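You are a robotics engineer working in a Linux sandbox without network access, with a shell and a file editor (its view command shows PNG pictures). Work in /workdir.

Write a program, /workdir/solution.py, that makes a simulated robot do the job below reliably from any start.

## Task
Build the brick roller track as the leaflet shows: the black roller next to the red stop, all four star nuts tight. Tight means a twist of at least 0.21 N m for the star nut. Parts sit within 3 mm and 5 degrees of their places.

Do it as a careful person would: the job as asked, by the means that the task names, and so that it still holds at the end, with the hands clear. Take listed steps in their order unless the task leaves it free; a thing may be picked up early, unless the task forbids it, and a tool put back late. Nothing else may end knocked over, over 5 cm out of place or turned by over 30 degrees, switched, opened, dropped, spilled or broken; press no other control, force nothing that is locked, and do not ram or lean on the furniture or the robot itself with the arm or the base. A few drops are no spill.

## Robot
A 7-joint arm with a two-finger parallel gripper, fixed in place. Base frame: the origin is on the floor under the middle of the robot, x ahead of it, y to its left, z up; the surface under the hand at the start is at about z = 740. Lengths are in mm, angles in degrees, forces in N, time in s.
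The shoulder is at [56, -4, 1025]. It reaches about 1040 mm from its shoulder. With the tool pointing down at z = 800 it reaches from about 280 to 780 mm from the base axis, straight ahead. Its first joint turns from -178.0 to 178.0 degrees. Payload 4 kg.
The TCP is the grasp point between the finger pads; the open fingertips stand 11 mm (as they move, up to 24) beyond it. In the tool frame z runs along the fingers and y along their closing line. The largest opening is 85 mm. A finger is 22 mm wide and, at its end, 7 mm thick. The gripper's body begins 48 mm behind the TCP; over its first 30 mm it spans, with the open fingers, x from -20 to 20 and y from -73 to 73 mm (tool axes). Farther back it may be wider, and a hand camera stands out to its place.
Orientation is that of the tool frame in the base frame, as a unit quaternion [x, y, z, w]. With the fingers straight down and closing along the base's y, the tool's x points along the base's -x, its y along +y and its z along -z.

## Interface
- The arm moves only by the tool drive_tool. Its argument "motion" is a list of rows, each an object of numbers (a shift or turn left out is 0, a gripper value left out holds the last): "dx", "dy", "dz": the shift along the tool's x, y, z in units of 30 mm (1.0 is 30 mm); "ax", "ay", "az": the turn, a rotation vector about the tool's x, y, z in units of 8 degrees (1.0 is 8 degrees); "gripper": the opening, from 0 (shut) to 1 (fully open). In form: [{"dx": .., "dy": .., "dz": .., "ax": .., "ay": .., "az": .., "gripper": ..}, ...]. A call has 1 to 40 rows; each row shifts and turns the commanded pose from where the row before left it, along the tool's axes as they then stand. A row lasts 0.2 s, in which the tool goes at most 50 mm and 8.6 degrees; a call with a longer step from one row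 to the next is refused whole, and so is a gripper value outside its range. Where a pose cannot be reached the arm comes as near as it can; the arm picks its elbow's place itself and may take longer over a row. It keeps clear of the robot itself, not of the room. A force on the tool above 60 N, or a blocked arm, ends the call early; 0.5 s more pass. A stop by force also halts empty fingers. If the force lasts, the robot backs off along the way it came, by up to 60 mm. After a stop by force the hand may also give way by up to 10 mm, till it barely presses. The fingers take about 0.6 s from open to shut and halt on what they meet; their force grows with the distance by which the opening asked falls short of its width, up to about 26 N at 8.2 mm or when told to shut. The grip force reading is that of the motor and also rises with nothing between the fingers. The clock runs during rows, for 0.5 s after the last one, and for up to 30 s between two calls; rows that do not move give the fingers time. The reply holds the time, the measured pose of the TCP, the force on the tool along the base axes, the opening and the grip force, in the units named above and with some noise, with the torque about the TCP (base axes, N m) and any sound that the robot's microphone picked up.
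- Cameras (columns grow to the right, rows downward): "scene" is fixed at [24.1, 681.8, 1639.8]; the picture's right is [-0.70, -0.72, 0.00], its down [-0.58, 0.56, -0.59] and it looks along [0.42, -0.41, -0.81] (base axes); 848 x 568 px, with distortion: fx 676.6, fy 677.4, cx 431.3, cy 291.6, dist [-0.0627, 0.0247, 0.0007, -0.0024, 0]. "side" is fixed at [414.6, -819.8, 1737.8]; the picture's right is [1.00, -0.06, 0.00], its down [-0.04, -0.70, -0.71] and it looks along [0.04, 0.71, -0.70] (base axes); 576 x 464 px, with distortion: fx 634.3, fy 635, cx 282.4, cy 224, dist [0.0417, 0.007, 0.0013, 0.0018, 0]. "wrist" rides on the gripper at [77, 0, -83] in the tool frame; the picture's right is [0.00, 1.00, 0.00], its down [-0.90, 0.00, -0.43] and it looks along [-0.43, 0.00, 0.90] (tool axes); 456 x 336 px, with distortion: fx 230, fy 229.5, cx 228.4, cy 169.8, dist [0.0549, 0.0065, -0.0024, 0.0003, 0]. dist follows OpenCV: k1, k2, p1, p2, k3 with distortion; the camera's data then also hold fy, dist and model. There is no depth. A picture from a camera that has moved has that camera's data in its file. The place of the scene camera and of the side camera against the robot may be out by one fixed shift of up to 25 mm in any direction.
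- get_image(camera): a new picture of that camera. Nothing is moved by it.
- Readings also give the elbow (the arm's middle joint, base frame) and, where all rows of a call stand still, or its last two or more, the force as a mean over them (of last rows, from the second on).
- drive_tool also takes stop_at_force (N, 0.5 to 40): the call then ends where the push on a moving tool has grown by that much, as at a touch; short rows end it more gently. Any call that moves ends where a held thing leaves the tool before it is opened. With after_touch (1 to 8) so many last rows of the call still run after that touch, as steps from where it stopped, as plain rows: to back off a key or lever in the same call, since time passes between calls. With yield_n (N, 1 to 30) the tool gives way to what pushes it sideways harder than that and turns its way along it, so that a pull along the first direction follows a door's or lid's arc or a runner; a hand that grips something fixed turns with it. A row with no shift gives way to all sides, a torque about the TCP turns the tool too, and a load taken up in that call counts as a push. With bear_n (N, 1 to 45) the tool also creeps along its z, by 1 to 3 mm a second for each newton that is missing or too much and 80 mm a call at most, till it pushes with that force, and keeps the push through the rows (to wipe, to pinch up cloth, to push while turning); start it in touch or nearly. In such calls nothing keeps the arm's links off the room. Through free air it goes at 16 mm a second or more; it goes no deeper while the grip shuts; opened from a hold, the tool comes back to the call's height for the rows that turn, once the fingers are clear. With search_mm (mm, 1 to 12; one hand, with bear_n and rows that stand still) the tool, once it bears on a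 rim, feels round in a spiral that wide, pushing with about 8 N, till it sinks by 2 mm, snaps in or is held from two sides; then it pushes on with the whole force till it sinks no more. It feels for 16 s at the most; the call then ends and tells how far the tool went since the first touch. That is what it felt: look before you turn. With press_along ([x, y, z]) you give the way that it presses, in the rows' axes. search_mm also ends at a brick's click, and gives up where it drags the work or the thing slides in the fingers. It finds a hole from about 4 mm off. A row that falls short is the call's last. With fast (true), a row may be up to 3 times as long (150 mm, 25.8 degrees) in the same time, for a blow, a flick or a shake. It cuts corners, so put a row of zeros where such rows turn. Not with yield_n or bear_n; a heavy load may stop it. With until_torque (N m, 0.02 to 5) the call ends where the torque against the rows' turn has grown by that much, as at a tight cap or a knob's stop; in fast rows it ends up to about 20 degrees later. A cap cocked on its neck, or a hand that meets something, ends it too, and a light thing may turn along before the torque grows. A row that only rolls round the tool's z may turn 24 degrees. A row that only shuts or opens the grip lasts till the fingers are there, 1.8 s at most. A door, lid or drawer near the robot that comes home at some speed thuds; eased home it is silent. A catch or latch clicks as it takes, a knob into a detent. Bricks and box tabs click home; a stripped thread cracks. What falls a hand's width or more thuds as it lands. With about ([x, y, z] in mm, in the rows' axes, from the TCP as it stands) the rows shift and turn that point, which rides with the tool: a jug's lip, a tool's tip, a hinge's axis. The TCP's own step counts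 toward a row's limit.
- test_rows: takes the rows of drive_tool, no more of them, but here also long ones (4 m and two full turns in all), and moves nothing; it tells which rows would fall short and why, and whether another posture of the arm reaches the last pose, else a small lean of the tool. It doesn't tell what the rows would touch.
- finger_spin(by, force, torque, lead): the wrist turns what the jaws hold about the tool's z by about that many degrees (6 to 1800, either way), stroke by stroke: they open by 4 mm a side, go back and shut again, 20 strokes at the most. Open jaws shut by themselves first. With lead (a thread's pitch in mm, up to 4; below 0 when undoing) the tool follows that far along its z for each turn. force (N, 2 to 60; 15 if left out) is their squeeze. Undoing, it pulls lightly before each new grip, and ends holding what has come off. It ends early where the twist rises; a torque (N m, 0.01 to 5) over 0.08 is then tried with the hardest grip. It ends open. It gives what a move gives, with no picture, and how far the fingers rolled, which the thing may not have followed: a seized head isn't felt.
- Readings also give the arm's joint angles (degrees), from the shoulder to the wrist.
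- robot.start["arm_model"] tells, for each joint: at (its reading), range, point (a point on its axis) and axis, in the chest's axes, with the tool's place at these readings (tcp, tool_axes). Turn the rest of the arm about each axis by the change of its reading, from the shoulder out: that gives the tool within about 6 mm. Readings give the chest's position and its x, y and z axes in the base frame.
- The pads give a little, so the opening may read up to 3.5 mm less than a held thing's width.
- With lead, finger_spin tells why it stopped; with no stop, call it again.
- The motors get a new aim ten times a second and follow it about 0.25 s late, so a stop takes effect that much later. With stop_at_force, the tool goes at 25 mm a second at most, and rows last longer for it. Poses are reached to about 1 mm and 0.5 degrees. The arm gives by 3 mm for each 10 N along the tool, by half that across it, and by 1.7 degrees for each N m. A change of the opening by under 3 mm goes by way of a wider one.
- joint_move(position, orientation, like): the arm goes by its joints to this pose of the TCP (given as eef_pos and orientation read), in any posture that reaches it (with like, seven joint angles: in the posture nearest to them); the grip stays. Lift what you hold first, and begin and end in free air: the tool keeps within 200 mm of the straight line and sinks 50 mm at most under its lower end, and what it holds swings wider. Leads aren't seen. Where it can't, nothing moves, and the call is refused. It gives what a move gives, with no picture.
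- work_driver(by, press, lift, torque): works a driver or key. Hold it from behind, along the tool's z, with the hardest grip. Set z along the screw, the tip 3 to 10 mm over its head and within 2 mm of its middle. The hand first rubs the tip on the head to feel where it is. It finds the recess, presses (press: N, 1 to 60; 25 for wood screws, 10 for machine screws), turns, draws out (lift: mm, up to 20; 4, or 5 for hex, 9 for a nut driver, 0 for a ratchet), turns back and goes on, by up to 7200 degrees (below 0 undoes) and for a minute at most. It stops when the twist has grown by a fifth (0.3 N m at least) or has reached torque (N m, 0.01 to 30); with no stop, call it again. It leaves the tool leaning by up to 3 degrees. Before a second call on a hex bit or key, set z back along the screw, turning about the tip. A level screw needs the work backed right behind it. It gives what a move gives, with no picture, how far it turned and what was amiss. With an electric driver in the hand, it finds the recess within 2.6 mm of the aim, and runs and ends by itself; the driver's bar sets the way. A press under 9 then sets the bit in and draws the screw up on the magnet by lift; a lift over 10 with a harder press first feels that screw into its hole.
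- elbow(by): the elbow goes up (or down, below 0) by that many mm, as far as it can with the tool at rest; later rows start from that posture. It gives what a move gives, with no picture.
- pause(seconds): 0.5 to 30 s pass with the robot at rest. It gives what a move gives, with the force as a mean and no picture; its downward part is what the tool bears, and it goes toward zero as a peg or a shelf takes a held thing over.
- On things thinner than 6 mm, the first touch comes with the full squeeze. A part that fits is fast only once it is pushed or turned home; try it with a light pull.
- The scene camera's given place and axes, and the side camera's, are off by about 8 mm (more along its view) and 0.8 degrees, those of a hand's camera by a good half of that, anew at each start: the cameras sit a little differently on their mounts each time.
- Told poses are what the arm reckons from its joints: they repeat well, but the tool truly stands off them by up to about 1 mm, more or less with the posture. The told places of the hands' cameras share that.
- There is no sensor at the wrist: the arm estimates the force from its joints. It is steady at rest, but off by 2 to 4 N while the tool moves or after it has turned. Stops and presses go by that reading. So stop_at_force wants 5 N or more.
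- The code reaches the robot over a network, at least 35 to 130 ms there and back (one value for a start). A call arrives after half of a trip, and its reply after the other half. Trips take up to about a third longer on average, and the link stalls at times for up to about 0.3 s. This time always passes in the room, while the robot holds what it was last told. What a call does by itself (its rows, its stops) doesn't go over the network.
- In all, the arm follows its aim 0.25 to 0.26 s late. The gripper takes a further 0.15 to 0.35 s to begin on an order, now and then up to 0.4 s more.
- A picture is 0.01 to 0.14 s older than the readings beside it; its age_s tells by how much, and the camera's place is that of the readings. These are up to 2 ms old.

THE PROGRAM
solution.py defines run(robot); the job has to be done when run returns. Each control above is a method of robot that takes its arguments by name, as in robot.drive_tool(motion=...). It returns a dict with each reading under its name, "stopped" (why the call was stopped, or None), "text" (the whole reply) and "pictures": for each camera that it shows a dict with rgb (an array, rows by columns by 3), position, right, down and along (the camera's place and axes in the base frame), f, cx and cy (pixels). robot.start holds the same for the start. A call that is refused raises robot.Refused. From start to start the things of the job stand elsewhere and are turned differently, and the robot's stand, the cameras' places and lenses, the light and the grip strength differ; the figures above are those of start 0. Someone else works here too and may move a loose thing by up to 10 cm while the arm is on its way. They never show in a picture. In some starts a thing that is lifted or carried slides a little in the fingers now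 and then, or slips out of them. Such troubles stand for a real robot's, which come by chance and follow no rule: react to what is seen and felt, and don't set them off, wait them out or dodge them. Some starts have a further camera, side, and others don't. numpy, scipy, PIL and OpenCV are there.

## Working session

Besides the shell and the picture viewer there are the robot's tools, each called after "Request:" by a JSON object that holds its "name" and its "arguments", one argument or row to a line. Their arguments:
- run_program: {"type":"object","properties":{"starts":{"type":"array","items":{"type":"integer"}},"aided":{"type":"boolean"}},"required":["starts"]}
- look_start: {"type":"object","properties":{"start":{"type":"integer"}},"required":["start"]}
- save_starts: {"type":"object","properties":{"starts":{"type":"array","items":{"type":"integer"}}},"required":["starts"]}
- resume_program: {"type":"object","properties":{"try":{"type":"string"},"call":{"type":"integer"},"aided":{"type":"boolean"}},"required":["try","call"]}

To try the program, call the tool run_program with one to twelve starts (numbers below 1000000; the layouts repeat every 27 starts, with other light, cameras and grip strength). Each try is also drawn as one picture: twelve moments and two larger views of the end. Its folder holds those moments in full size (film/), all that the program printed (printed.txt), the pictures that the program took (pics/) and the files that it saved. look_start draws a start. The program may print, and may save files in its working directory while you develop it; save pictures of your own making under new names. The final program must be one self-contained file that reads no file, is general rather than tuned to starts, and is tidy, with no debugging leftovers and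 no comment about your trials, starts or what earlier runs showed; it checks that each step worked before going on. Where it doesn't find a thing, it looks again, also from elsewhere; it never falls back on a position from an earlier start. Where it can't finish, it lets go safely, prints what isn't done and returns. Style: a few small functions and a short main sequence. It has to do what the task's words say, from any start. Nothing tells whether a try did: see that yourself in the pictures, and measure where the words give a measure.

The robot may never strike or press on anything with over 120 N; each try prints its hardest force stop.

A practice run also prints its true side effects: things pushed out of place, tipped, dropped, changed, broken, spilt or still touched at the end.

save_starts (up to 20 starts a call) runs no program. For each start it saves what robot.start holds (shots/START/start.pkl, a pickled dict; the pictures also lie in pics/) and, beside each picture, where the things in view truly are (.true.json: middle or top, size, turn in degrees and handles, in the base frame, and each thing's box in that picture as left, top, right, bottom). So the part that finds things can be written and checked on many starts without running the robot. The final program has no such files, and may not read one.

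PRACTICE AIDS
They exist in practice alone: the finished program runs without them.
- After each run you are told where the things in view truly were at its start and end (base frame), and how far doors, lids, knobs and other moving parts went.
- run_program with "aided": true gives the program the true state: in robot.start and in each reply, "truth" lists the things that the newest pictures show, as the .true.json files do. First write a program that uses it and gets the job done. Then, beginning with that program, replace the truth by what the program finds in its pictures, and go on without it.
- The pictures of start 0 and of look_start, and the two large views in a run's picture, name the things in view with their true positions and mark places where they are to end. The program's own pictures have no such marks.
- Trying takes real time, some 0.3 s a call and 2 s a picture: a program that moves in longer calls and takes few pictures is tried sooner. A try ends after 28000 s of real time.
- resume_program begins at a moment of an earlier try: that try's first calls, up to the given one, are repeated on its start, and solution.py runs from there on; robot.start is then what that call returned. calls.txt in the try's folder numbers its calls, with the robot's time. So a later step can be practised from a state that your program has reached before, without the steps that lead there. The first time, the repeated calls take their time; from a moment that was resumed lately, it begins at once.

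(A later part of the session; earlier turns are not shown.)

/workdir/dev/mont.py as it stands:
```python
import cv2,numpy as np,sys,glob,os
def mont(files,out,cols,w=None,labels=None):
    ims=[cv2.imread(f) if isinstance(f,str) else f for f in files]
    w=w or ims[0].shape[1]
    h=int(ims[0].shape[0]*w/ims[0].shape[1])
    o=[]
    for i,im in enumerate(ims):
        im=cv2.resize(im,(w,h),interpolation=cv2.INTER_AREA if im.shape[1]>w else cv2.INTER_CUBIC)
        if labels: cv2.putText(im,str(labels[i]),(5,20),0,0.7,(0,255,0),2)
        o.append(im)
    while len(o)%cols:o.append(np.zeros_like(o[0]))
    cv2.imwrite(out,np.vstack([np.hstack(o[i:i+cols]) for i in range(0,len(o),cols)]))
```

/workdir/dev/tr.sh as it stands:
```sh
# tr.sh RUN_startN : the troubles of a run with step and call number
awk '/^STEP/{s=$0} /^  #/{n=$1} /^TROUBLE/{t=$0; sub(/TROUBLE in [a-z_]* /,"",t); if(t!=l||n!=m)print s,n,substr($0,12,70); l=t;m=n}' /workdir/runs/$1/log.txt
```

Request:
{"name": "run_program", "arguments": {
  "starts": [3,8,10,11,12,15,0,5,6,7,9,16],
  "aided": true
}}

```text
start 3: the program ran to its end; ended at 1593 s after 908 calls; force stops 0; side effects: none; picture: runs/030_start3/film.png
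truly, at the start (base frame, mm): track bed middle [620.0, 272.0, 791.0], turned -91.0 degrees; slotted side plate middle [548.0, 525.0, 760.0], turned 0.0 degrees; keeper bar middle [601.0, 566.0, 745.0], turned 0.0 degrees; guide rail middle [446.0, 742.0, 747.0], turned -99.0 degrees; slotted side plate middle [668.0, -130.0, 760.0], turned 178.0 degrees; keeper bar middle [570.0, 17.0, 745.0], turned -3.0 degrees; guide rail middle [551.0, -33.0, 747.0], turned 0.0 degrees; steel roller middle [455.0, 301.0, 759.0], turned -90.0 degrees; steel roller middle [455.0, 249.0, 759.0], turned -90.0 degrees; steel roller middle [455.0, 197.0, 759.0], turned -90.0 degrees; steel roller middle [455.0, 404.0, 759.0], turned -90.0 degrees; brake roller middle [455.0, 353.0, 759.0], turned -90.0 degrees; end stop middle [418.0, 133.0, 775.0], turned -96.0 degrees; spacer middle [595.0, 722.0, 750.0], turned -144.0 degrees; spacer middle [406.0, 80.0, 750.0], turned 81.0 degrees; spacer middle [499.0, 473.0, 750.0], turned 160.0 degrees
truly, at the end (base frame, mm): track bed middle [600.0, 272.0, 791.0], turned -90.0 degrees; slotted side plate middle [662.0, 272.0, 768.0], turned 90.0 degrees; keeper bar middle [662.0, 272.0, 793.0], turned 90.0 degrees; guide rail middle [662.0, 271.0, 825.0], turned -91.0 degrees; slotted side plate middle [538.0, 273.0, 768.0], turned -91.0 degrees; keeper bar middle [538.0, 273.0, 793.0], turned 89.0 degrees; guide rail middle [538.0, 273.0, 825.0], turned 89.0 degrees; steel roller middle [598.0, 325.0, 778.0], turned -91.0 degrees; steel roller middle [600.0, 273.0, 778.0], turned -91.0 degrees; steel roller middle [599.0, 221.0, 778.0], turned -90.0 degrees; steel roller middle [601.0, 377.0, 778.0], turned -91.0 degrees; brake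 roller middle [597.0, 168.0, 778.0], turned -91.0 degrees; end stop middle [599.0, 130.0, 783.0], turned -90.0 degrees; spacer middle [661.0, 137.0, 808.0], turned -157.0 degrees; spacer middle [537.0, 138.0, 808.0], turned 56.0 degrees; spacer middle [539.0, 408.0, 808.0], turned 51.0 degrees
The track is built.
cpu 32

start 8: the program ran to its end; ended at 1595 s after 896 calls; force stops 0; side effects: none; picture: runs/030_start8/film.png
truly, at the start (base frame, mm): track bed middle [570.0, 179.0, 791.0], turned -91.0 degrees; slotted side plate middle [504.0, 424.0, 760.0], turned -2.0 degrees; keeper bar middle [503.0, 684.0, 745.0], turned 173.0 degrees; guide rail middle [498.0, 525.0, 747.0], turned 0.0 degrees; slotted side plate middle [481.0, -36.0, 760.0], turned 0.0 degrees; keeper bar middle [499.0, -83.0, 745.0], turned -3.0 degrees; guide rail middle [586.0, -130.0, 747.0], turned 1.0 degrees; steel roller middle [405.0, 201.0, 759.0], turned -90.0 degrees; steel roller middle [405.0, 149.0, 759.0], turned -90.0 degrees; steel roller middle [405.0, 97.0, 759.0], turned -90.0 degrees; steel roller middle [405.0, 304.0, 759.0], turned -90.0 degrees; brake roller middle [405.0, 253.0, 759.0], turned -90.0 degrees; end stop middle [407.0, 41.0, 775.0], turned -98.0 degrees; spacer middle [550.0, 484.0, 750.0], turned -58.0 degrees; spacer middle [334.0, 9.0, 750.0], turned -83.0 degrees; spacer middle [403.0, 487.0, 750.0], turned 49.0 degrees
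truly, at the end (base frame, mm): track bed middle [549.0, 178.0, 791.0], turned -91.0 degrees; slotted side plate middle [612.0, 178.0, 768.0], turned 89.0 degrees; keeper bar middle [611.0, 177.0, 793.0], turned -91.0 degrees; guide rail middle [611.0, 177.0, 825.0], turned 89.0 degrees; slotted side plate middle [487.0, 179.0, 768.0], turned 89.0 degrees; keeper bar middle [487.0, 180.0, 793.0], turned 89.0 degrees; guide rail middle [488.0, 179.0, 825.0], turned 89.0 degrees; steel roller middle [550.0, 231.0, 778.0], turned -91.0 degrees; steel roller middle [551.0, 179.0, 778.0], turned -91.0 degrees; steel roller middle [548.0, 127.0, 778.0], turned -91.0 degrees; steel roller middle [552.0, 282.0, 778.0], turned -91.0 degrees; brake roller middle [548.0, 74.0, 778.0], turned -91.0 degrees; end stop middle [548.0, 36.0, 783.0], turned -91.0 degrees; spacer middle [610.0, 43.0, 808.0], turned -121.0 degrees; spacer middle [486.0, 44.0, 808.0], turned -22.0 degrees; spacer middle [489.0, 315.0, 808.0], turned -53.0 degrees
Trouble: the keeper bar is not where it was seen
The track is built.
cpu 35

start 10: the program ran to its end; ended at 1538 s after 833 calls; force stops 0; side effects: none; picture: runs/030_start10/film.png
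truly, at the start (base frame, mm): track bed middle [572.0, 286.0, 791.0], turned -90.0 degrees; slotted side plate middle [452.0, 501.0, 760.0], turned 175.0 degrees; keeper bar middle [515.0, 575.0, 745.0], turned -5.0 degrees; guide rail middle [607.0, 666.0, 747.0], turned 5.0 degrees; slotted side plate middle [485.0, 70.0, 760.0], turned -1.0 degrees; keeper bar middle [513.0, 25.0, 745.0], turned -1.0 degrees; guide rail middle [550.0, -17.0, 747.0], turned 1.0 degrees; steel roller middle [405.0, 301.0, 759.0], turned -90.0 degrees; steel roller middle [405.0, 249.0, 759.0], turned -90.0 degrees; steel roller middle [405.0, 197.0, 759.0], turned -90.0 degrees; steel roller middle [405.0, 404.0, 759.0], turned -90.0 degrees; brake roller middle [405.0, 353.0, 759.0], turned -90.0 degrees; end stop middle [401.0, 134.0, 775.0], turned -102.0 degrees; spacer middle [301.0, 372.0, 750.0], turned -60.0 degrees; spacer middle [321.0, -24.0, 750.0], turned -180.0 degrees; spacer middle [428.0, 694.0, 750.0], turned -145.0 degrees
truly, at the end (base frame, mm): track bed middle [550.0, 286.0, 791.0], turned -90.0 degrees; slotted side plate middle [612.0, 285.0, 768.0], turned -90.0 degrees; keeper bar middle [611.0, 286.0, 793.0], turned 90.0 degrees; guide rail middle [611.0, 286.0, 825.0], turned 90.0 degrees; slotted side plate middle [487.0, 286.0, 768.0], turned 90.0 degrees; keeper bar middle [487.0, 286.0, 793.0], turned 90.0 degrees; guide rail middle [487.0, 286.0, 825.0], turned 90.0 degrees; steel roller middle [551.0, 338.0, 778.0], turned -90.0 degrees; steel roller middle [550.0, 286.0, 778.0], turned -90.0 degrees; steel roller middle [551.0, 234.0, 778.0], turned -90.0 degrees; steel roller middle [551.0, 390.0, 778.0], turned -90.0 degrees; brake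 roller middle [550.0, 181.0, 778.0], turned -90.0 degrees; end stop middle [550.0, 144.0, 783.0], turned -90.0 degrees; spacer middle [488.0, 421.0, 808.0], turned -155.0 degrees; spacer middle [488.0, 151.0, 808.0], turned 82.0 degrees; spacer middle [612.0, 151.0, 808.0], turned 146.0 degrees
The track is built.
cpu 29

start 11: the program ran to its end; ended at 1533 s after 839 calls; force stops 0; side effects: none; picture: runs/030_start11/film.png
truly, at the start (base frame, mm): track bed middle [577.0, 299.0, 791.0], turned -90.0 degrees; slotted side plate middle [518.0, 564.0, 760.0], turned 10.0 degrees; keeper bar middle [486.0, 682.0, 745.0], turned 0.0 degrees; guide rail middle [511.0, 642.0, 747.0], turned 1.0 degrees; slotted side plate middle [497.0, 68.0, 760.0], turned 0.0 degrees; keeper bar middle [575.0, 23.0, 745.0], turned -2.0 degrees; guide rail middle [598.0, -40.0, 747.0], turned -8.0 degrees; steel roller middle [405.0, 301.0, 759.0], turned -90.0 degrees; steel roller middle [405.0, 249.0, 759.0], turned -90.0 degrees; steel roller middle [405.0, 197.0, 759.0], turned -90.0 degrees; steel roller middle [405.0, 404.0, 759.0], turned -90.0 degrees; brake roller middle [405.0, 353.0, 759.0], turned -90.0 degrees; end stop middle [434.0, 128.0, 775.0], turned -115.0 degrees; spacer middle [489.0, 754.0, 750.0], turned -11.0 degrees; spacer middle [455.0, -106.0, 750.0], turned 114.0 degrees; spacer middle [398.0, 476.0, 750.0], turned 96.0 degrees
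truly, at the end (base frame, mm): track bed middle [548.0, 297.0, 791.0], turned -91.0 degrees; slotted side plate middle [611.0, 297.0, 768.0], turned 90.0 degrees; keeper bar middle [611.0, 296.0, 793.0], turned 89.0 degrees; guide rail middle [610.0, 296.0, 825.0], turned 89.0 degrees; slotted side plate middle [486.0, 298.0, 768.0], turned 89.0 degrees; keeper bar middle [486.0, 297.0, 793.0], turned 89.0 degrees; guide rail middle [487.0, 298.0, 825.0], turned 89.0 degrees; steel roller middle [550.0, 350.0, 778.0], turned -91.0 degrees; steel roller middle [549.0, 298.0, 778.0], turned -90.0 degrees; steel roller middle [548.0, 246.0, 778.0], turned -90.0 degrees; steel roller middle [550.0, 402.0, 778.0], turned -90.0 degrees; brake roller middle [545.0, 193.0, 778.0], turned -90.0 degrees; end stop middle [547.0, 156.0, 783.0], turned -90.0 degrees; spacer middle [609.0, 162.0, 808.0], turned -84.0 degrees; spacer middle [611.0, 431.0, 808.0], turned 86.0 degrees; spacer middle [488.0, 433.0, 808.0], turned 1.0 degrees
The track is built.
cpu 31

start 12: the program ran to its end; ended at 140 s after 101 calls; force stops 0; side effects: none; picture: runs/030_start12/film.png
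truly, at the start (base frame, mm): track bed middle [673.0, 272.0, 791.0], turned -92.0 degrees; slotted side plate middle [586.0, 472.0, 760.0], turned -1.0 degrees; keeper bar middle [567.0, 528.0, 745.0], turned 6.0 degrees; guide rail middle [668.0, 601.0, 747.0], turned -6.0 degrees; slotted side plate middle [572.0, 27.0, 760.0], turned 0.0 degrees; keeper bar middle [603.0, -32.0, 745.0], turned 1.0 degrees; guide rail middle [586.0, -80.0, 747.0], turned -2.0 degrees; steel roller middle [505.0, 251.0, 759.0], turned -90.0 degrees; steel roller middle [505.0, 199.0, 759.0], turned -90.0 degrees; steel roller middle [505.0, 147.0, 759.0], turned -90.0 degrees; steel roller middle [505.0, 354.0, 759.0], turned -90.0 degrees; brake roller middle [505.0, 303.0, 759.0], turned -90.0 degrees; end stop middle [545.0, 77.0, 775.0], turned -95.0 degrees; spacer middle [434.0, 618.0, 750.0], turned -162.0 degrees; spacer middle [440.0, 90.0, 750.0], turned 146.0 degrees; spacer middle [481.0, 595.0, 750.0], turned -87.0 degrees
truly, at the end (base frame, mm): track bed middle [673.0, 272.0, 791.0], turned -92.0 degrees; slotted side plate middle [611.0, 274.0, 768.0], turned 88.0 degrees; keeper bar middle [567.0, 528.0, 745.0], turned 6.0 degrees; guide rail middle [668.0, 601.0, 747.0], turned -6.0 degrees; slotted side plate middle [572.0, 27.0, 760.0], turned 0.0 degrees; keeper bar middle [603.0, -32.0, 745.0], turned 1.0 degrees; guide rail middle [586.0, -80.0, 747.0], turned -2.0 degrees; steel roller middle [505.0, 251.0, 759.0], turned -90.0 degrees; steel roller middle [505.0, 199.0, 759.0], turned -90.0 degrees; steel roller middle [505.0, 147.0, 759.0], turned -90.0 degrees; steel roller middle [505.0, 354.0, 759.0], turned -90.0 degrees; brake roller middle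 [505.0, 303.0, 759.0], turned -90.0 degrees; end stop middle [545.0, 77.0, 775.0], turned -95.0 degrees; spacer middle [434.0, 618.0, 750.0], turned -162.0 degrees; spacer middle [440.0, 90.0, 750.0], turned 146.0 degrees; spacer middle [481.0, 595.0, 750.0], turned -87.0 degrees
Trouble: stopped in row 3: the held thing left the tool; the commanded pose is now the measured one
side plate 1 ocate_bed(arm, bench, views))
    ~~~~~~~~~~^^^^^^^^^^^^^^^^^^^^^^^^^^^^^^^^^^^^^^^^^^^
  File "/workdir/dev/harness.py", line 35, in g
    try: r=f(*a,**k)
           ~^^^^^^^^
  File "/workdir/dev/prog.py", line 1069, in find_parts
    examine(arm, bench, thing)
    ~~~~~~~^^^^^^^^^^^^^^^^^^^
  File "/workdir/dev/prog.py", line 1057, in examine
    bench.loose += [thing] * thing.astray
                   ~~~~~~~~^~~~~~~~~~~~~~
TypeError: can't multiply sequence by non-int of type 'numpy.bool'

cpu 24

start 15: the program ran to its end; ended at 1646 s after 902 calls; force stops 0; side effects: none; picture: runs/030_start15/film.png
truly, at the start (base frame, mm): track bed middle [625.0, 292.0, 791.0], turned -89.0 degrees; slotted side plate middle [526.0, 546.0, 760.0], turned -7.0 degrees; keeper bar middle [577.0, 779.0, 745.0], turned 178.0 degrees; guide rail middle [589.0, 621.0, 747.0], turned 8.0 degrees; slotted side plate middle [635.0, 60.0, 760.0], turned 0.0 degrees; keeper bar middle [558.0, 14.0, 745.0], turned 2.0 degrees; guide rail middle [556.0, -34.0, 747.0], turned 0.0 degrees; steel roller middle [455.0, 301.0, 759.0], turned -90.0 degrees; steel roller middle [455.0, 249.0, 759.0], turned -90.0 degrees; steel roller middle [455.0, 197.0, 759.0], turned -90.0 degrees; steel roller middle [455.0, 404.0, 759.0], turned -90.0 degrees; brake roller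 middle [455.0, 353.0, 759.0], turned -90.0 degrees; end stop middle [443.0, 123.0, 775.0], turned -100.0 degrees; spacer middle [600.0, 701.0, 750.0], turned 128.0 degrees; spacer middle [517.0, 129.0, 750.0], turned 141.0 degrees; spacer middle [409.0, 492.0, 750.0], turned 104.0 degrees
truly, at the end (base frame, mm): track bed middle [601.0, 290.0, 791.0], turned -90.0 degrees; slotted side plate middle [663.0, 291.0, 768.0], turned 90.0 degrees; keeper bar middle [663.0, 291.0, 793.0], turned -90.0 degrees; guide rail middle [662.0, 291.0, 825.0], turned 90.0 degrees; slotted side plate middle [539.0, 290.0, 768.0], turned 90.0 degrees; keeper bar middle [540.0, 290.0, 793.0], turned 90.0 degrees; guide rail middle [539.0, 290.0, 825.0], turned 91.0 degrees; steel roller middle [600.0, 343.0, 778.0], turned -90.0 degrees; steel roller middle [601.0, 291.0, 778.0], turned -90.0 degrees; steel roller middle [602.0, 239.0, 778.0], turned -89.0 degrees; steel roller middle [602.0, 394.0, 778.0], turned -90.0 degrees; brake roller middle [601.0, 186.0, 778.0], turned -90.0 degrees; end stop middle [602.0, 148.0, 783.0], turned -89.0 degrees; spacer middle [664.0, 155.0, 808.0], turned 77.0 degrees; spacer middle [539.0, 155.0, 808.0], turned 78.0 degrees; spacer middle [661.0, 426.0, 808.0], turned 46.0 degrees
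Trouble: the keeper bar is not between the fingers
Trouble: stopped in row 1: the held thing left the tool; the commanded pose is now the measured one
The track is built.
cpu 37

start 0: the program ran to its end; ended at 1550 s after 851 calls; force stops 0; side effects: none; picture: runs/030_start0/film.png
truly, at the start (base frame, mm): track bed middle [578.0, 250.0, 791.0], turned -90.0 degrees; slotted side plate middle [518.0, 489.0, 760.0], turned -1.0 degrees; keeper bar middle [545.0, 537.0, 745.0], turned -2.0 degrees; guide rail middle [519.0, 590.0, 747.0], turned 0.0 degrees; slotted side plate middle [494.0, 35.0, 760.0], turned -2.0 degrees; keeper bar middle [491.0, -34.0, 745.0], turned -3.0 degrees; guide rail middle [541.0, -90.0, 747.0], turned -3.0 degrees; steel roller middle [405.0, 251.0, 759.0], turned -90.0 degrees; steel roller middle [405.0, 199.0, 759.0], turned -90.0 degrees; steel roller middle [405.0, 147.0, 759.0], turned -90.0 degrees; steel roller middle [405.0, 354.0, 759.0], turned -90.0 degrees; brake roller middle [405.0, 303.0, 759.0], turned -90.0 degrees; end stop middle [438.0, 91.0, 775.0], turned -101.0 degrees; spacer middle [719.0, 633.0, 750.0], turned -98.0 degrees; spacer middle [334.0, 89.0, 750.0], turned 170.0 degrees; spacer middle [435.0, 660.0, 750.0], turned 53.0 degrees
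truly, at the end (base frame, mm): track bed middle [561.0, 250.0, 791.0], turned -90.0 degrees; slotted side plate middle [623.0, 249.0, 768.0], turned 90.0 degrees; keeper bar middle [624.0, 249.0, 793.0], turned 90.0 degrees; guide rail middle [623.0, 250.0, 825.0], turned 90.0 degrees; slotted side plate middle [499.0, 251.0, 768.0], turned 90.0 degrees; keeper bar middle [499.0, 250.0, 793.0], turned 90.0 degrees; guide rail middle [500.0, 251.0, 825.0], turned 90.0 degrees; steel roller middle [562.0, 302.0, 778.0], turned -91.0 degrees; steel roller middle [562.0, 249.0, 778.0], turned -91.0 degrees; steel roller middle [561.0, 199.0, 778.0], turned -91.0 degrees; steel roller middle [562.0, 354.0, 778.0], turned -91.0 degrees; brake roller middle [559.0, 145.0, 778.0], turned -91.0 degrees; end stop middle [559.0, 108.0, 783.0], turned -90.0 degrees; spacer middle [622.0, 115.0, 808.0], turned -82.0 degrees; spacer middle [498.0, 116.0, 808.0], turned 69.0 degrees; spacer middle [500.0, 386.0, 808.0], turned -38.0 degrees
The track is built.
cpu 46

start 5: the program ran to its end; ended at 732 s after 531 calls; force stops 0; side effects: none; picture: runs/030_start5/film.png
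truly, at the start (base frame, mm): track bed middle [624.0, 260.0, 791.0], turned -90.0 degrees; slotted side plate middle [547.0, 458.0, 760.0], turned 0.0 degrees; keeper bar middle [533.0, 530.0, 745.0], turned -1.0 degrees; guide rail middle [549.0, 576.0, 747.0], turned -2.0 degrees; slotted side plate middle [549.0, 31.0, 760.0], turned 5.0 degrees; keeper bar middle [568.0, -23.0, 745.0], turned 3.0 degrees; guide rail middle [678.0, -86.0, 747.0], turned -1.0 degrees; steel roller middle [455.0, 251.0, 759.0], turned -90.0 degrees; steel roller middle [455.0, 199.0, 759.0], turned -90.0 degrees; steel roller middle [455.0, 147.0, 759.0], turned -90.0 degrees; steel roller middle [455.0, 353.0, 759.0], turned -90.0 degrees; brake roller middle [455.0, 303.0, 759.0], turned -90.0 degrees; end stop middle [441.0, 82.0, 775.0], turned -100.0 degrees; spacer middle [533.0, 691.0, 750.0], turned -3.0 degrees; spacer middle [561.0, -151.0, 750.0], turned 52.0 degrees; spacer middle [355.0, 439.0, 750.0], turned 73.0 degrees
truly, at the end (base frame, mm): track bed middle [600.0, 259.0, 791.0], turned -90.0 degrees; slotted side plate middle [553.0, 465.0, 748.0], turned 6.0 degrees; keeper bar middle [646.0, -261.0, 745.0], turned 26.0 degrees; guide rail middle [540.0, 35.0, 747.0], turned -6.0 degrees; slotted side plate middle [538.0, 258.0, 768.0], turned 90.0 degrees; keeper bar middle [568.0, -23.0, 745.0], turned 3.0 degrees; guide rail middle [678.0, -86.0, 747.0], turned -1.0 degrees; steel roller middle [455.0, 251.0, 759.0], turned -90.0 degrees; steel roller middle [455.0, 199.0, 759.0], turned -90.0 degrees; steel roller middle [455.0, 147.0, 759.0], turned -90.0 degrees; steel roller middle [455.0, 353.0, 759.0], turned -90.0 degrees; brake roller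 middle [455.0, 303.0, 759.0], turned -90.0 degrees; end stop middle [441.0, 82.0, 775.0], turned -100.0 degrees; spacer middle [533.0, 691.0, 750.0], turned -3.0 degrees; spacer middle [561.0, -151.0, 750.0], turned 52.0 degrees; spacer middle [355.0, 439.0, 750.0], turned 73.0 degrees
Trouble: stopped in row 8: the held thing left the tool; the commanded pose is now the measured one
Trouble: the side plate cannot be taken where it lies
Trouble: the side plate cannot be taken where it lies
Trouble: the side plate cannot be taken where it lies
Trouble: the side plate cannot be taken where it lies
Trouble: the side plate cannot be taken where it lies
Trouble: the side plate cannot be taken where it lies
Trouble: the side plate cannot be taken where it lies
Trouble: the side plate cannot be taken where it lies
Trouble: the side plate cannot be taken where it lies
Stopped (too many tries). Not done: side plate 2, end stop 1, roller 1, roller 2, roller 3, roller 4, roller 5, keeper bar 1, keeper bar 2, spacer 1, spacer 2, spacer 3, spacer 4, guide rail 1, guide rail 2, star nut 1, tightening star nut 1, measuring the bed after star nut 1, star nut 2, tightening star nut 2, measuring the bed after star nut 2, star nut 3, tightening star nut 3, measuring the bed after star nut 3, star nut 4, tightening star nut 4, measuring the bed after star nut 4
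cpu 61

start 6: the program ran to its end; ended at 1533 s after 841 calls; force stops 0; side effects: none; picture: runs/030_start6/film.png
truly, at the start (base frame, mm): track bed middle [625.0, 275.0, 791.0], turned -89.0 degrees; slotted side plate middle [545.0, 486.0, 760.0], turned 2.0 degrees; keeper bar middle [554.0, 531.0, 745.0], turned 4.0 degrees; guide rail middle [548.0, 575.0, 747.0], turned 0.0 degrees; slotted side plate middle [528.0, 11.0, 760.0], turned 4.0 degrees; keeper bar middle [600.0, -41.0, 745.0], turned 178.0 degrees; guide rail middle [616.0, -175.0, 747.0], turned -3.0 degrees; steel roller middle [455.0, 251.0, 759.0], turned -90.0 degrees; steel roller middle [455.0, 199.0, 759.0], turned -90.0 degrees; steel roller middle [455.0, 147.0, 759.0], turned -90.0 degrees; steel roller middle [455.0, 354.0, 759.0], turned -90.0 degrees; brake roller middle [455.0, 303.0, 759.0], turned -90.0 degrees; end stop middle [450.0, 57.0, 775.0], turned -96.0 degrees; spacer middle [549.0, 704.0, 750.0], turned -174.0 degrees; spacer middle [614.0, -127.0, 750.0], turned 64.0 degrees; spacer middle [386.0, 436.0, 750.0], turned 139.0 degrees
truly, at the end (base frame, mm): track bed middle [599.0, 273.0, 791.0], turned -90.0 degrees; slotted side plate middle [662.0, 274.0, 768.0], turned 90.0 degrees; keeper bar middle [661.0, 274.0, 793.0], turned 90.0 degrees; guide rail middle [661.0, 274.0, 825.0], turned 90.0 degrees; slotted side plate middle [537.0, 273.0, 768.0], turned 90.0 degrees; keeper bar middle [538.0, 273.0, 793.0], turned -90.0 degrees; guide rail middle [537.0, 274.0, 825.0], turned 90.0 degrees; steel roller middle [598.0, 326.0, 778.0], turned -90.0 degrees; steel roller middle [598.0, 274.0, 778.0], turned -90.0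 degrees; steel roller middle [599.0, 222.0, 778.0], turned -90.0 degrees; steel roller middle [597.0, 377.0, 778.0], turned -90.0 degrees; brake roller middle [600.0, 169.0, 778.0], turned -89.0 degrees; end stop middle [600.0, 131.0, 783.0], turned -90.0 degrees; spacer middle [662.0, 139.0, 808.0], turned 123.0 degrees; spacer middle [537.0, 408.0, 808.0], turned 33.0 degrees; spacer middle [660.0, 409.0, 808.0], turned 55.0 degrees
The track is built.
cpu 28

start 7: the program ran to its end; ended at 1634 s after 921 calls; force stops 0; side effects: none; picture: runs/030_start7/film.png
truly, at the start (base frame, mm): track bed middle [669.0, 186.0, 791.0], turned -91.0 degrees; slotted side plate middle [610.0, 436.0, 760.0], turned -180.0 degrees; keeper bar middle [593.0, 470.0, 745.0], turned 0.0 degrees; guide rail middle [626.0, 518.0, 747.0], turned -4.0 degrees; slotted side plate middle [573.0, -34.0, 760.0], turned 3.0 degrees; keeper bar middle [598.0, -75.0, 745.0], turned 0.0 degrees; guide rail middle [612.0, -276.0, 747.0], turned -3.0 degrees; steel roller middle [505.0, 201.0, 759.0], turned -90.0 degrees; steel roller middle [505.0, 149.0, 759.0], turned -90.0 degrees; steel roller middle [505.0, 97.0, 759.0], turned -90.0 degrees; steel roller middle [505.0, 304.0, 759.0], turned -90.0 degrees; brake roller middle [505.0, 253.0, 759.0], turned -90.0 degrees; end stop middle [472.0, 22.0, 775.0], turned -112.0 degrees; spacer middle [564.0, 368.0, 750.0], turned 170.0 degrees; spacer middle [623.0, -157.0, 750.0], turned 91.0 degrees; spacer middle [758.0, 599.0, 750.0], turned 58.0 degrees
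truly, at the end (base frame, mm): track bed middle [652.0, 185.0, 791.0], turned -92.0 degrees; slotted side plate middle [714.0, 184.0, 768.0], turned -92.0 degrees; keeper bar middle [713.0, 183.0, 793.0], turned 88.0 degrees; guide rail middle [714.0, 184.0, 825.0], turned 88.0 degrees; slotted side plate middle [590.0, 187.0, 768.0], turned 88.0 degrees; keeper bar middle [590.0, 187.0, 793.0], turned 88.0 degrees; guide rail middle [590.0, 187.0, 825.0], turned 88.0 degrees; steel roller middle [652.0, 237.0, 778.0], turned -92.0 degrees; steel roller middle [653.0, 185.0, 778.0], turned -92.0 degrees; steel roller middle [652.0, 134.0, 778.0], turned -92.0 degrees; steel roller middle [656.0, 289.0, 778.0], turned -92.0 degrees; brake roller middle [650.0, 81.0, 778.0], turned -92.0 degrees; end stop middle [648.0, 44.0, 783.0], turned -92.0 degrees; spacer middle [593.0, 322.0, 808.0], turned 96.0 degrees; spacer middle [718.0, 318.0, 808.0], turned 81.0 degrees; spacer middle [710.0, 49.0, 808.0], turned 61.0 degrees
Trouble: the star nut does not go onto its seat
The track is built.
cpu 30

start 9: the program ran to its end; ended at 1506 s after 831 calls; force stops 0; side effects: none; picture: runs/030_start9/film.png
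truly, at the start (base frame, mm): track bed middle [569.0, 172.0, 791.0], turned -90.0 degrees; slotted side plate middle [475.0, 416.0, 760.0], turned -9.0 degrees; keeper bar middle [498.0, 475.0, 745.0], turned 0.0 degrees; guide rail middle [466.0, 522.0, 747.0], turned -5.0 degrees; slotted side plate middle [476.0, -34.0, 760.0], turned 1.0 degrees; keeper bar middle [591.0, -78.0, 745.0], turned -3.0 degrees; guide rail middle [555.0, -155.0, 747.0], turned -6.0 degrees; steel roller middle [405.0, 201.0, 759.0], turned -90.0 degrees; steel roller middle [405.0, 149.0, 759.0], turned -90.0 degrees; steel roller middle [405.0, 97.0, 759.0], turned -90.0 degrees; steel roller middle [405.0, 304.0, 759.0], turned -90.0 degrees; brake roller middle [405.0, 253.0, 759.0], turned -90.0 degrees; end stop middle [421.0, 40.0, 775.0], turned -84.0 degrees; spacer middle [494.0, 614.0, 750.0], turned -100.0 degrees; spacer middle [333.0, 25.0, 750.0], turned 14.0 degrees; spacer middle [433.0, 713.0, 750.0], turned -170.0 degrees
truly, at the end (base frame, mm): track bed middle [547.0, 171.0, 791.0], turned -90.0 degrees; slotted side plate middle [609.0, 171.0, 768.0], turned 90.0 degrees; keeper bar middle [609.0, 172.0, 793.0], turned 90.0 degrees; guide rail middle [609.0, 172.0, 825.0], turned 90.0 degrees; slotted side plate middle [485.0, 171.0, 768.0], turned 90.0 degrees; keeper bar middle [486.0, 171.0, 793.0], turned 90.0 degrees; guide rail middle [485.0, 172.0, 825.0], turned 90.0 degrees; steel roller middle [549.0, 224.0, 778.0], turned -90.0 degrees; steel roller middle [547.0, 172.0, 778.0], turned -90.0 degrees; steel roller middle [548.0, 119.0, 778.0], turned -90.0 degrees; steel roller middle [548.0, 275.0, 778.0], turned -90.0 degrees; brake roller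 middle [549.0, 66.0, 778.0], turned -90.0 degrees; end stop middle [547.0, 29.0, 783.0], turned -90.0 degrees; spacer middle [485.0, 306.0, 808.0], turned 171.0 degrees; spacer middle [485.0, 36.0, 808.0], turned -74.0 degrees; spacer middle [609.0, 37.0, 808.0], turned 117.0 degrees
The track is built.
cpu 26

start 16: the program ran to its end; ended at 1674 s after 963 calls; force stops 0; side effects: none; picture: runs/030_start16/film.png
truly, at the start (base frame, mm): track bed middle [575.0, 171.0, 791.0], turned -87.0 degrees; slotted side plate middle [471.0, 389.0, 760.0], turned 1.0 degrees; keeper bar middle [532.0, 432.0, 745.0], turned -1.0 degrees; guide rail middle [353.0, 607.0, 747.0], turned -104.0 degrees; slotted side plate middle [480.0, -61.0, 760.0], turned -3.0 degrees; keeper bar middle [479.0, -128.0, 745.0], turned -1.0 degrees; guide rail middle [501.0, -170.0, 747.0], turned -1.0 degrees; steel roller middle [405.0, 151.0, 759.0], turned -90.0 degrees; steel roller middle [405.0, 99.0, 759.0], turned -90.0 degrees; steel roller middle [405.0, 47.0, 759.0], turned -90.0 degrees; steel roller middle [405.0, 253.0, 759.0], turned -90.0 degrees; brake roller middle [405.0, 203.0, 759.0], turned -90.0 degrees; end stop middle [411.0, -8.0, 775.0], turned -76.0 degrees; spacer middle [752.0, 559.0, 750.0], turned 91.0 degrees; spacer middle [358.0, -226.0, 750.0], turned 112.0 degrees; spacer middle [646.0, 634.0, 750.0], turned -5.0 degrees
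truly, at the end (base frame, mm): track bed middle [553.0, 170.0, 791.0], turned -87.0 degrees; slotted side plate middle [615.0, 173.0, 768.0], turned -87.0 degrees; keeper bar middle [615.0, 174.0, 793.0], turned 93.0 degrees; guide rail middle [615.0, 174.0, 825.0], turned 93.0 degrees; slotted side plate middle [491.0, 168.0, 768.0], turned 93.0 degrees; keeper bar middle [491.0, 168.0, 793.0], turned 93.0 degrees; guide rail middle [491.0, 168.0, 825.0], turned 93.0 degrees; steel roller middle [552.0, 223.0, 778.0], turned -88.0 degrees; steel roller middle [555.0, 171.0, 778.0], turned -87.0 degrees; steel roller middle [557.0, 119.0, 778.0], turned -87.0 degrees; steel roller middle [550.0, 274.0, 778.0], turned -88.0 degrees; brake roller middle [558.0, 66.0, 778.0], turned -88.0 degrees; end stop middle [560.0, 29.0, 783.0], turned -87.0 degrees; spacer middle [621.0, 39.0, 808.0], turned 103.0 degrees; spacer middle [498.0, 32.0, 808.0], turned 128.0 degrees; spacer middle [486.0, 303.0, 808.0], turned -95.0 degrees
Trouble: stopped in row 5: the held thing left the tool; the commanded pose is now the measured one
Trouble: stopped in row 5: the held thing left the tool; the commanded pose is now the measured one
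The track is built.
cpu 38
```

```bash
cd /workdir/dev; sh tr.sh 030_start5; grep -E "^STEP|lie |STOCK|plan|TROUBLE" ../runs/030_start5/log.txt | cut -c1-260 | head -70
```

```text
STEP 90 side plate 2 #102 travel stopped in row 8: the held thing left the tool; the commanded p
STEP 90 side plate 2 #209 rearrange the side plate cannot be taken where it lies
STEP 90 side plate 2 #247 rearrange the side plate cannot be taken where it lies
STEP 90 side plate 2 #287 rearrange the side plate cannot be taken where it lies
STEP 90 side plate 2 #327 rearrange the side plate cannot be taken where it lies
STEP 90 side plate 2 #367 rearrange the side plate cannot be taken where it lies
STEP 90 side plate 2 #407 rearrange the side plate cannot be taken where it lies
STEP 90 side plate 2 #447 rearrange the side plate cannot be taken where it lies
STEP 90 side plate 2 #487 rearrange the side plate cannot be taken where it lies
STEP 90 side plate 2 #527 rearrange the side plate cannot be taken where it lies
STEP 90 side plate 2 #531 persist too many tries
STOCK 12.3s [('late', 549, 31, 760, 5), ('late', 546, 459, 760, 0), ('rail', 549, 577, 747, 178), ('rail', 678, -86, 747, 179), ('stop', 441, 82, 775, 170), (' bar', 532, 531, 745, 179), (' bar', 568, -23, 745, 3), ('ller', 453, 198, 759, 0), ('ller', 454, 250
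STEP 49 side plate 1
  plan 0.0s side plate [549.02  31.4  760.  ] cost -67 tilt 10/10 swing 0 head -175/-90 hold [-1.35 -0.   21.61]
STEP 75 measuring the bed after side plate 1
STEP 90 side plate 2
  plan 0.0s side plate [546.84 459.03 760.  ] cost -54 tilt 35/35 swing 0 head -180/-90 hold [-6.02 -0.   22.57]
TROUBLE in travel stopped in row 8: the held thing left the tool; the commanded pose is now the measured one
    lie 0.4s side plate 4 q0.82 from [550. 474. 760.] at [552.9 465.1 748.7] up [0. 1. 0.] yaw -174
    lie 0.5s side plate 5 q0.81 from [553. 465. 749.] at [553.3 465.  748. ] up [0. 1. 0.] yaw -174
STOCK 3.4s [('rail', 549, 577, 747, 178), ('rail', 678, -86, 747, 179), ('stop', 440, 82, 775, 170), (' bar', 532, 531, 745, 179), (' bar', 568, -23, 745, 3), ('ller', 453, 198, 759, 0), ('ller', 454, 250, 759, 0), ('ller', 454, 147, 759, 0), ('ller', 454, 303
  plan 0.0s NONE side plate [553.3  465.04 748.03]
  plan 0.6s NONE side plate [553.3  465.04 748.03]
  plan 0.0s keeper bar [532.32 531.47 745.  ] cost -9 tilt 40/40 swing 0 head -181/-154 hold [-7.54  0.   22.95]
  plan 0.0s NONE side plate [553.3  465.04 748.03]
  plan 0.6s NONE side plate [553.3  465.04 748.03]
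  plan 0.1s guide rail [549.05 577.24 747.  ] cost -12 tilt 15/15 swing 0 head -182/-186 hold [-1.94  0.   21.17]
  plan 0.0s NONE side plate [553.3  465.04 748.03]
  plan 0.6s NONE side plate [553.3  465.04 748.03]
  plan 0.0s star nut [591.87 630.15 749.5 ] cost -40 tilt 20/20 swing 0 head -131/-173 hold [-2.62 -0.   20.31]
  plan 0.0s NONE side plate [553.3  465.04 748.03]
  plan 1.0s NONE side plate [553.3  465.04 748.03]
TROUBLE in rearrange the side plate cannot be taken where it lies
TROUBLE in fetch the side plate cannot be taken where it lies
STOCK 0.5s [('rail', 540, 34, 747, 174), ('rail', 678, -86, 747, 179), ('stop', 440, 82, 775, 170), (' bar', 645, -261, 745, -154), (' bar', 568, -23, 745, 3), ('ller', 453, 198, 759, 0), ('ller', 454, 250, 759, 0), ('ller', 454, 147, 759, 0), ('ller', 454, 30
  plan 0.0s NONE side plate [553.3  465.04 748.03]
  plan 0.7s NONE side plate [553.3  465.04 748.03]
TROUBLE in rearrange the side plate cannot be taken where it lies
TROUBLE in fetch the side plate cannot be taken where it lies
STOCK 0.4s [('rail', 540, 34, 747, 174), ('rail', 678, -86, 747, 179), ('stop', 440, 82, 775, 170), (' bar', 645, -261, 745, -154), (' bar', 568, -23, 745, 3), ('ller', 453, 198, 759, 0), ('ller', 454, 250, 759, 0), ('ller', 454, 147, 759, 0), ('ller', 454, 30
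  plan 0.0s NONE side plate [553.3  465.04 748.03]
  plan 0.6s NONE side plate [553.3  465.04 748.03]
TROUBLE in rearrange the side plate cannot be taken where it lies
TROUBLE in fetch the side plate cannot be taken where it lies
STOCK 0.4s [('rail', 540, 34, 747, 174), ('rail', 678, -86, 747, 179), ('stop', 440, 82, 775, 170), (' bar', 645, -261, 745, -154), (' bar', 568, -23, 745, 3), ('ller', 453, 198, 759, 0), ('ller', 454, 250, 759, 0), ('ller', 454, 147, 759, 0), ('ller', 454, 30
  plan 0.0s NONE side plate [553.3  465.04 748.03]
  plan 0.9s NONE side plate [553.3  465.04 748.03]
TROUBLE in rearrange the side plate cannot be taken where it lies
TROUBLE in fetch the side plate cannot be taken where it lies
STOCK 0.4s [('rail', 540, 34, 747, 174), ('rail', 678, -86, 747, 179), ('stop', 440, 82, 775, 170), (' bar', 645, -261, 745, -154), (' bar', 568, -23, 745, 3), ('ller', 453, 198, 759, 0), ('ller', 454, 250, 759, 0), ('ller', 454, 147, 759, 0), ('ller', 454, 30
  plan 0.0s NONE side plate [553.3  465.04 748.03]
  plan 0.6s NONE side plate [553.3  465.04 748.03]
TROUBLE in rearrange the side plate cannot be taken where it lies
TROUBLE in fetch the side plate cannot be taken where it lies
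STOCK 0.5s [('rail', 540, 34, 747, 174), ('rail', 678, -86, 747, 179), ('stop', 440, 82, 775, 170), (' bar', 645, -261, 745, -154), (' bar', 568, -23, 745, 3), ('ller', 453, 198, 759, 0), ('ller', 454, 250, 759, 0), ('ller', 454, 147, 759, 0), ('ller', 454, 30
  plan 0.0s NONE side plate [553.3  465.04 748.03]
  plan 0.6s NONE side plate [553.3  465.04 748.03]
TROUBLE in rearrange the side plate cannot be taken where it lies
TROUBLE in fetch the side plate cannot be taken where it lies
STOCK 0.4s [('rail', 540, 34, 747, 174), ('rail', 678, -86, 747, 179), ('stop', 440, 82, 775, 170), (' bar', 645, -261, 745, -154), (' bar', 568, -23, 745, 3), ('ller', 453, 198, 759, 0), ('ller', 454, 250, 759, 0), ('ller', 454, 147, 759, 0), ('ller', 454, 30
  plan 0.0s NONE side plate [553.3  465.04 748.03]
  plan 0.6s NONE side plate [553.3  465.04 748.03]
TROUBLE in rearrange the side plate cannot be taken where it lies
TROUBLE in fetch the side plate cannot be taken where it lies
STOCK 0.4s [('rail', 540, 34, 747, 174), ('rail', 678, -86, 747, 179), ('stop', 440, 82, 775, 170), (' bar', 645, -261, 745, -154), (' bar', 568, -23, 745, 3), ('ller', 453, 198, 759, 0), ('ller', 454, 250, 759, 0), ('ller', 454, 147, 759, 0), ('ller', 454, 30
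  plan 0.0s NONE side plate [553.3  465.04 748.03]
  plan 0.6s NONE side plate [553.3  465.04 748.03]
TROUBLE in rearrange the side plate cannot be taken where it lies
TROUBLE in fetch the side plate cannot be taken where it lies
STOCK 0.4s [('rail', 540, 34, 747, 174), ('rail', 678, -86, 747, 179), ('stop', 440, 82, 775, 170), (' bar', 645, -261, 745, -154), (' bar', 568, -23, 745, 3), ('ller', 453, 198, 759, 0), ('ller', 454, 250, 759, 0), ('ller', 454, 147, 759, 0), ('ller', 454, 30
  plan 0.0s NONE side plate [553.3  465.04 748.03]
  plan 0.6s NONE side plate [553.3  465.04 748.03]
TROUBLE in rearrange the side plate cannot be taken where it lies
TROUBLE in fetch the side plate cannot be taken where it lies
TROUBLE in persist too many tries
```

View /workdir/runs/030_start5/film.png

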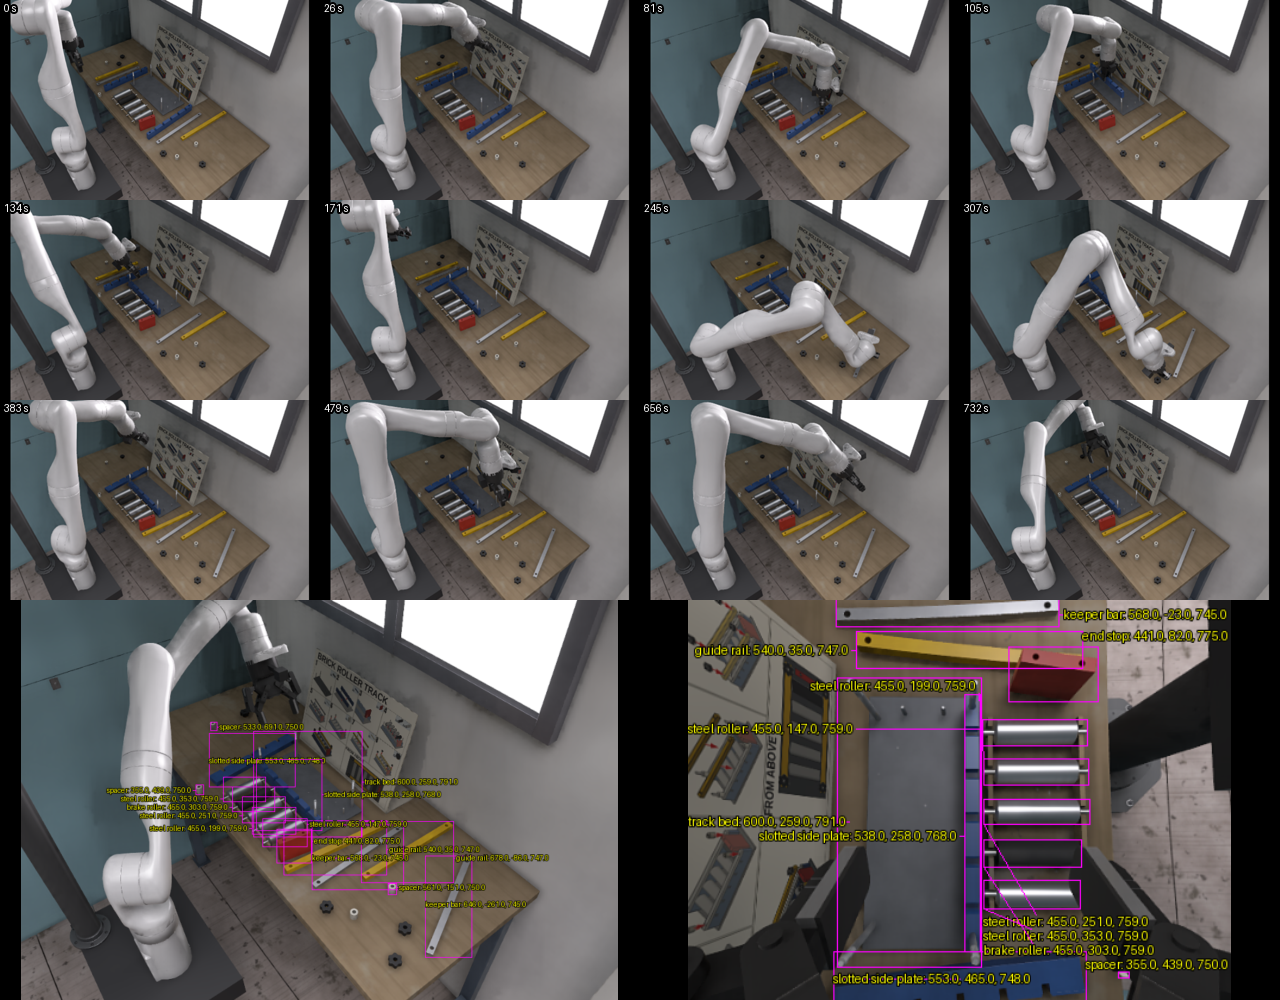

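```bash
cd /workdir/dev; cat show.py drops.py; python3 drops.py 030_start5 030_start12 030_start15 030_start16; grep -n "astray" ../src/*.py
```

```text
"""show.py RUN n1 n2 ... : montage of the pictures of these calls with the fits drawn; prints truth"""
from data import *
from mont import mont
import sys,glob
KN={k.name:k for k in KINDS+(BED,)}
def rec(run):
    d=glob.glob(f'/workdir/runs/{run}')[0]; return pickle.load(open(d+'/rec.pkl','rb'))
def view(D,n):
    r=[r for r in D['rec'] if r['n']>=n][0]; return r,View(D['camera'],r['pic'],r['hand'],min(85,r['width']))
def mkbench(bp,top,room):
    if len(room)==5: room=[room[1],room[0],box((room[0].pose[0,3]-75,0,1500),(50,3000,880))]+room[2:]
    b=Bench(Thing(BED,bp),top,room[:3]); b.rack=room[3:]; return b
def state(D,n):
    n=max(k for k in D['states'] if k<=n); cam,bp,top,room,loose,seated=pickle.loads(D['states'][n])
    b=mkbench(bp,top,room); b.loose=[Thing(KN[a],p,k) for a,p,k in loose]; b.seated=[Thing(KN[a],p,k) for a,p,k in seated]
    return b
def views(D,a,b): return [View(D['camera'],r['pic'],r['hand'],min(85,r['width'])) for r in D['rec'] if a<=r['n']<=b]
if __name__=='__main__':
    D=rec(sys.argv[1]); ims=[]; ns=[int(a) for a in sys.argv[2:] if a.isdigit()]
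    for n in ns:
        r,v=view(D,n); ims.append(draw(v,[Thing(KN[f[0]],f[1]) for f in r.get('fits',[]) if 'raw' not in sys.argv]))
        if 'truth' in sys.argv:
            for t in r['truth']: print(n,t['name'],t['centre'],t['yaw'],t['tilt'],t['foot_top_z'])
    mont(ims,'/workdir/dev/a.png',2 if len(ims)<5 else 3,700 if len(ims)<5 else 520,ns)
"""drops.py RUN..: each drop, and how things lay in the next pictures"""
from show import *
import re
for run in sys.argv[1:]:
    L=open(f'/workdir/runs/{run}/log.txt').read().split('\n'); D=None; step=''; tg=0
    for i,l in enumerate(L):
        if l.startswith('STEP'): step=l
        m=re.match(r'  #(\d+) (\S+) t(\d+) (\[.*?\])',l)
        if m and m[2]=='1' and 'w0.0' not in l: tg=int(m[3]); pg=m[4]
        if m and 'left the tool' in l:
            D=D or rec(run); n=int(m[1])
            before=[r for r in D['rec'] if r['n']<n][-1]; bed=[t for r in D['rec'] if r['n']<n for t in r['truth'] if t['name']=='track bed'][-1]
            print(run,step,'#',n,'dt',int(m[3])-tg,'from',pg,'at',m[4],'bed',bed['centre'][:2])
            old={(t['name'],*np.round(t['centre'])) for r in D['rec'] if r['n']<n for t in r['truth']}
            seen=set()
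            for r in [r for r in D['rec'] if r['n']>n][:16]:
                for t in r['truth']:
                    k=(t['name'],*np.round(t['centre']))
                    if k not in seen and not any(o[0]==k[0] and norm(np.subtract(o[1:],k[1:]))<3 for o in old): seen.add(k); print('      ',r['n'],t['name'],t['centre'],'yaw',t['yaw'],'tilt',t['tilt'],t['foot_top_z'])
030_start5 STEP 90 side plate 2 # 102 dt 4 from [539.2, 458.3, 781.9] at [590.4, 372.5, 906.0] bed [600.0, 259.0]
       109 slotted side plate [553.0, 465.0, 748.0] yaw 6.0 tilt 90 [740.0, 756.0]
030_start12 STEP 35 side plate 1 # 50 dt 9 from [585.2, 471.7, 780.9] at [610.6, 272.5, 884.9] bed [673.0, 272.0]
       58 slotted side plate [611.0, 274.0, 768.0] yaw 88.0 tilt 0 [748.0, 788.0]
030_start15 STEP 257 keeper bar 2 # 266 dt 13 from [539.4, 271.4, 816.8] at [566.8, 775.0, 773.3] bed [601.0, 290.0]
       274 keeper bar [577.0, 788.0, 745.0] yaw -170.0 tilt 0 [740.0, 750.0]
030_start16 STEP 216 roller 5 # 225 dt 2 from [402.8, 253.4, 775.6] at [403.0, 253.5, 815.1] bed [553.0, 170.0]
030_start16 STEP 299 keeper bar 1 # 308 dt 2 from [500.6, -128.3, 767.7] at [500.6, -128.4, 807.6] bed [553.0, 170.0]
../src/p1_geometry.py:244:    astray: bool = False  # found again after it was lost
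../src/p5_work.py:109:    thing.astray = fit_lie(views, thing, bench.parts()) > 0.5 and is_new(bench, thing)
../src/p5_work.py:110:    bench.loose += [thing] * thing.astray
../src/p5_work.py:347:        things = [thing for thing in things if thing.astray] or things
```

```bash
cd /workdir/dev; for s in 7 8 15 16; do echo == $s; sh tr.sh 030_start$s; grep -E "lie " ../runs/030_start$s/log.txt | cut -c1-200 | head -12; done
```

```text
== 7
STEP 707 star nut 4 #768 enter the star nut does not go onto its seat
== 8
STEP 255 keeper bar 2 #259 look_closely the keeper bar is not where it was seen
    lie 0.3s keeper bar 4 q0.94 from [594. 642. 745.] at [590.9 642.  746.3] up [0. 0. 1.] yaw 172
    lie 0.2s keeper bar 3 q0.98 from [591. 642. 746.] at [590.9 641.1 745.8] up [0. 0. 1.] yaw 172
== 15
STEP 257 keeper bar 2 #265 pick the keeper bar is not between the fingers
STEP 257 keeper bar 2 #266 free_hand stopped in row 1: the held thing left the tool; the commande
    lie 0.4s keeper bar 4 q0.92 from [576. 790. 745.] at [575.5 789.9 745.5] up [0. 0. 1.] yaw 10
    lie 0.1s keeper bar 1 q0.99 from [576. 790. 745.] at [575.7 789.3 745.5] up [0. 0. 1.] yaw 10
== 16
STEP 216 roller 5 #225 pick stopped in row 5: the held thing left the tool; the commanded pos
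STEP 299 keeper bar 1 #308 pick stopped in row 5: the held thing left the tool; the commanded pos
    lie 0.1s roller 4 q0.84 from [400. 256. 756.] at [403.5 254.8 756.6] up [0. 0. 1.] yaw -0
    lie 0.4s roller 5 q0.83 from [404. 255. 757.] at [404.5 253.6 757.6] up [0. 0. 1.] yaw 0
    lie 0.2s keeper bar 4 q0.87 from [ 480. -126.  745.] at [ 480.8 -125.8  747. ] up [0. 0. 1.] yaw -0
    lie 0.5s keeper bar 5 q0.98 from [ 481. -126.  747.] at [ 479.9 -125.6  745.4] up [0. 0. 1.] yaw -0
```

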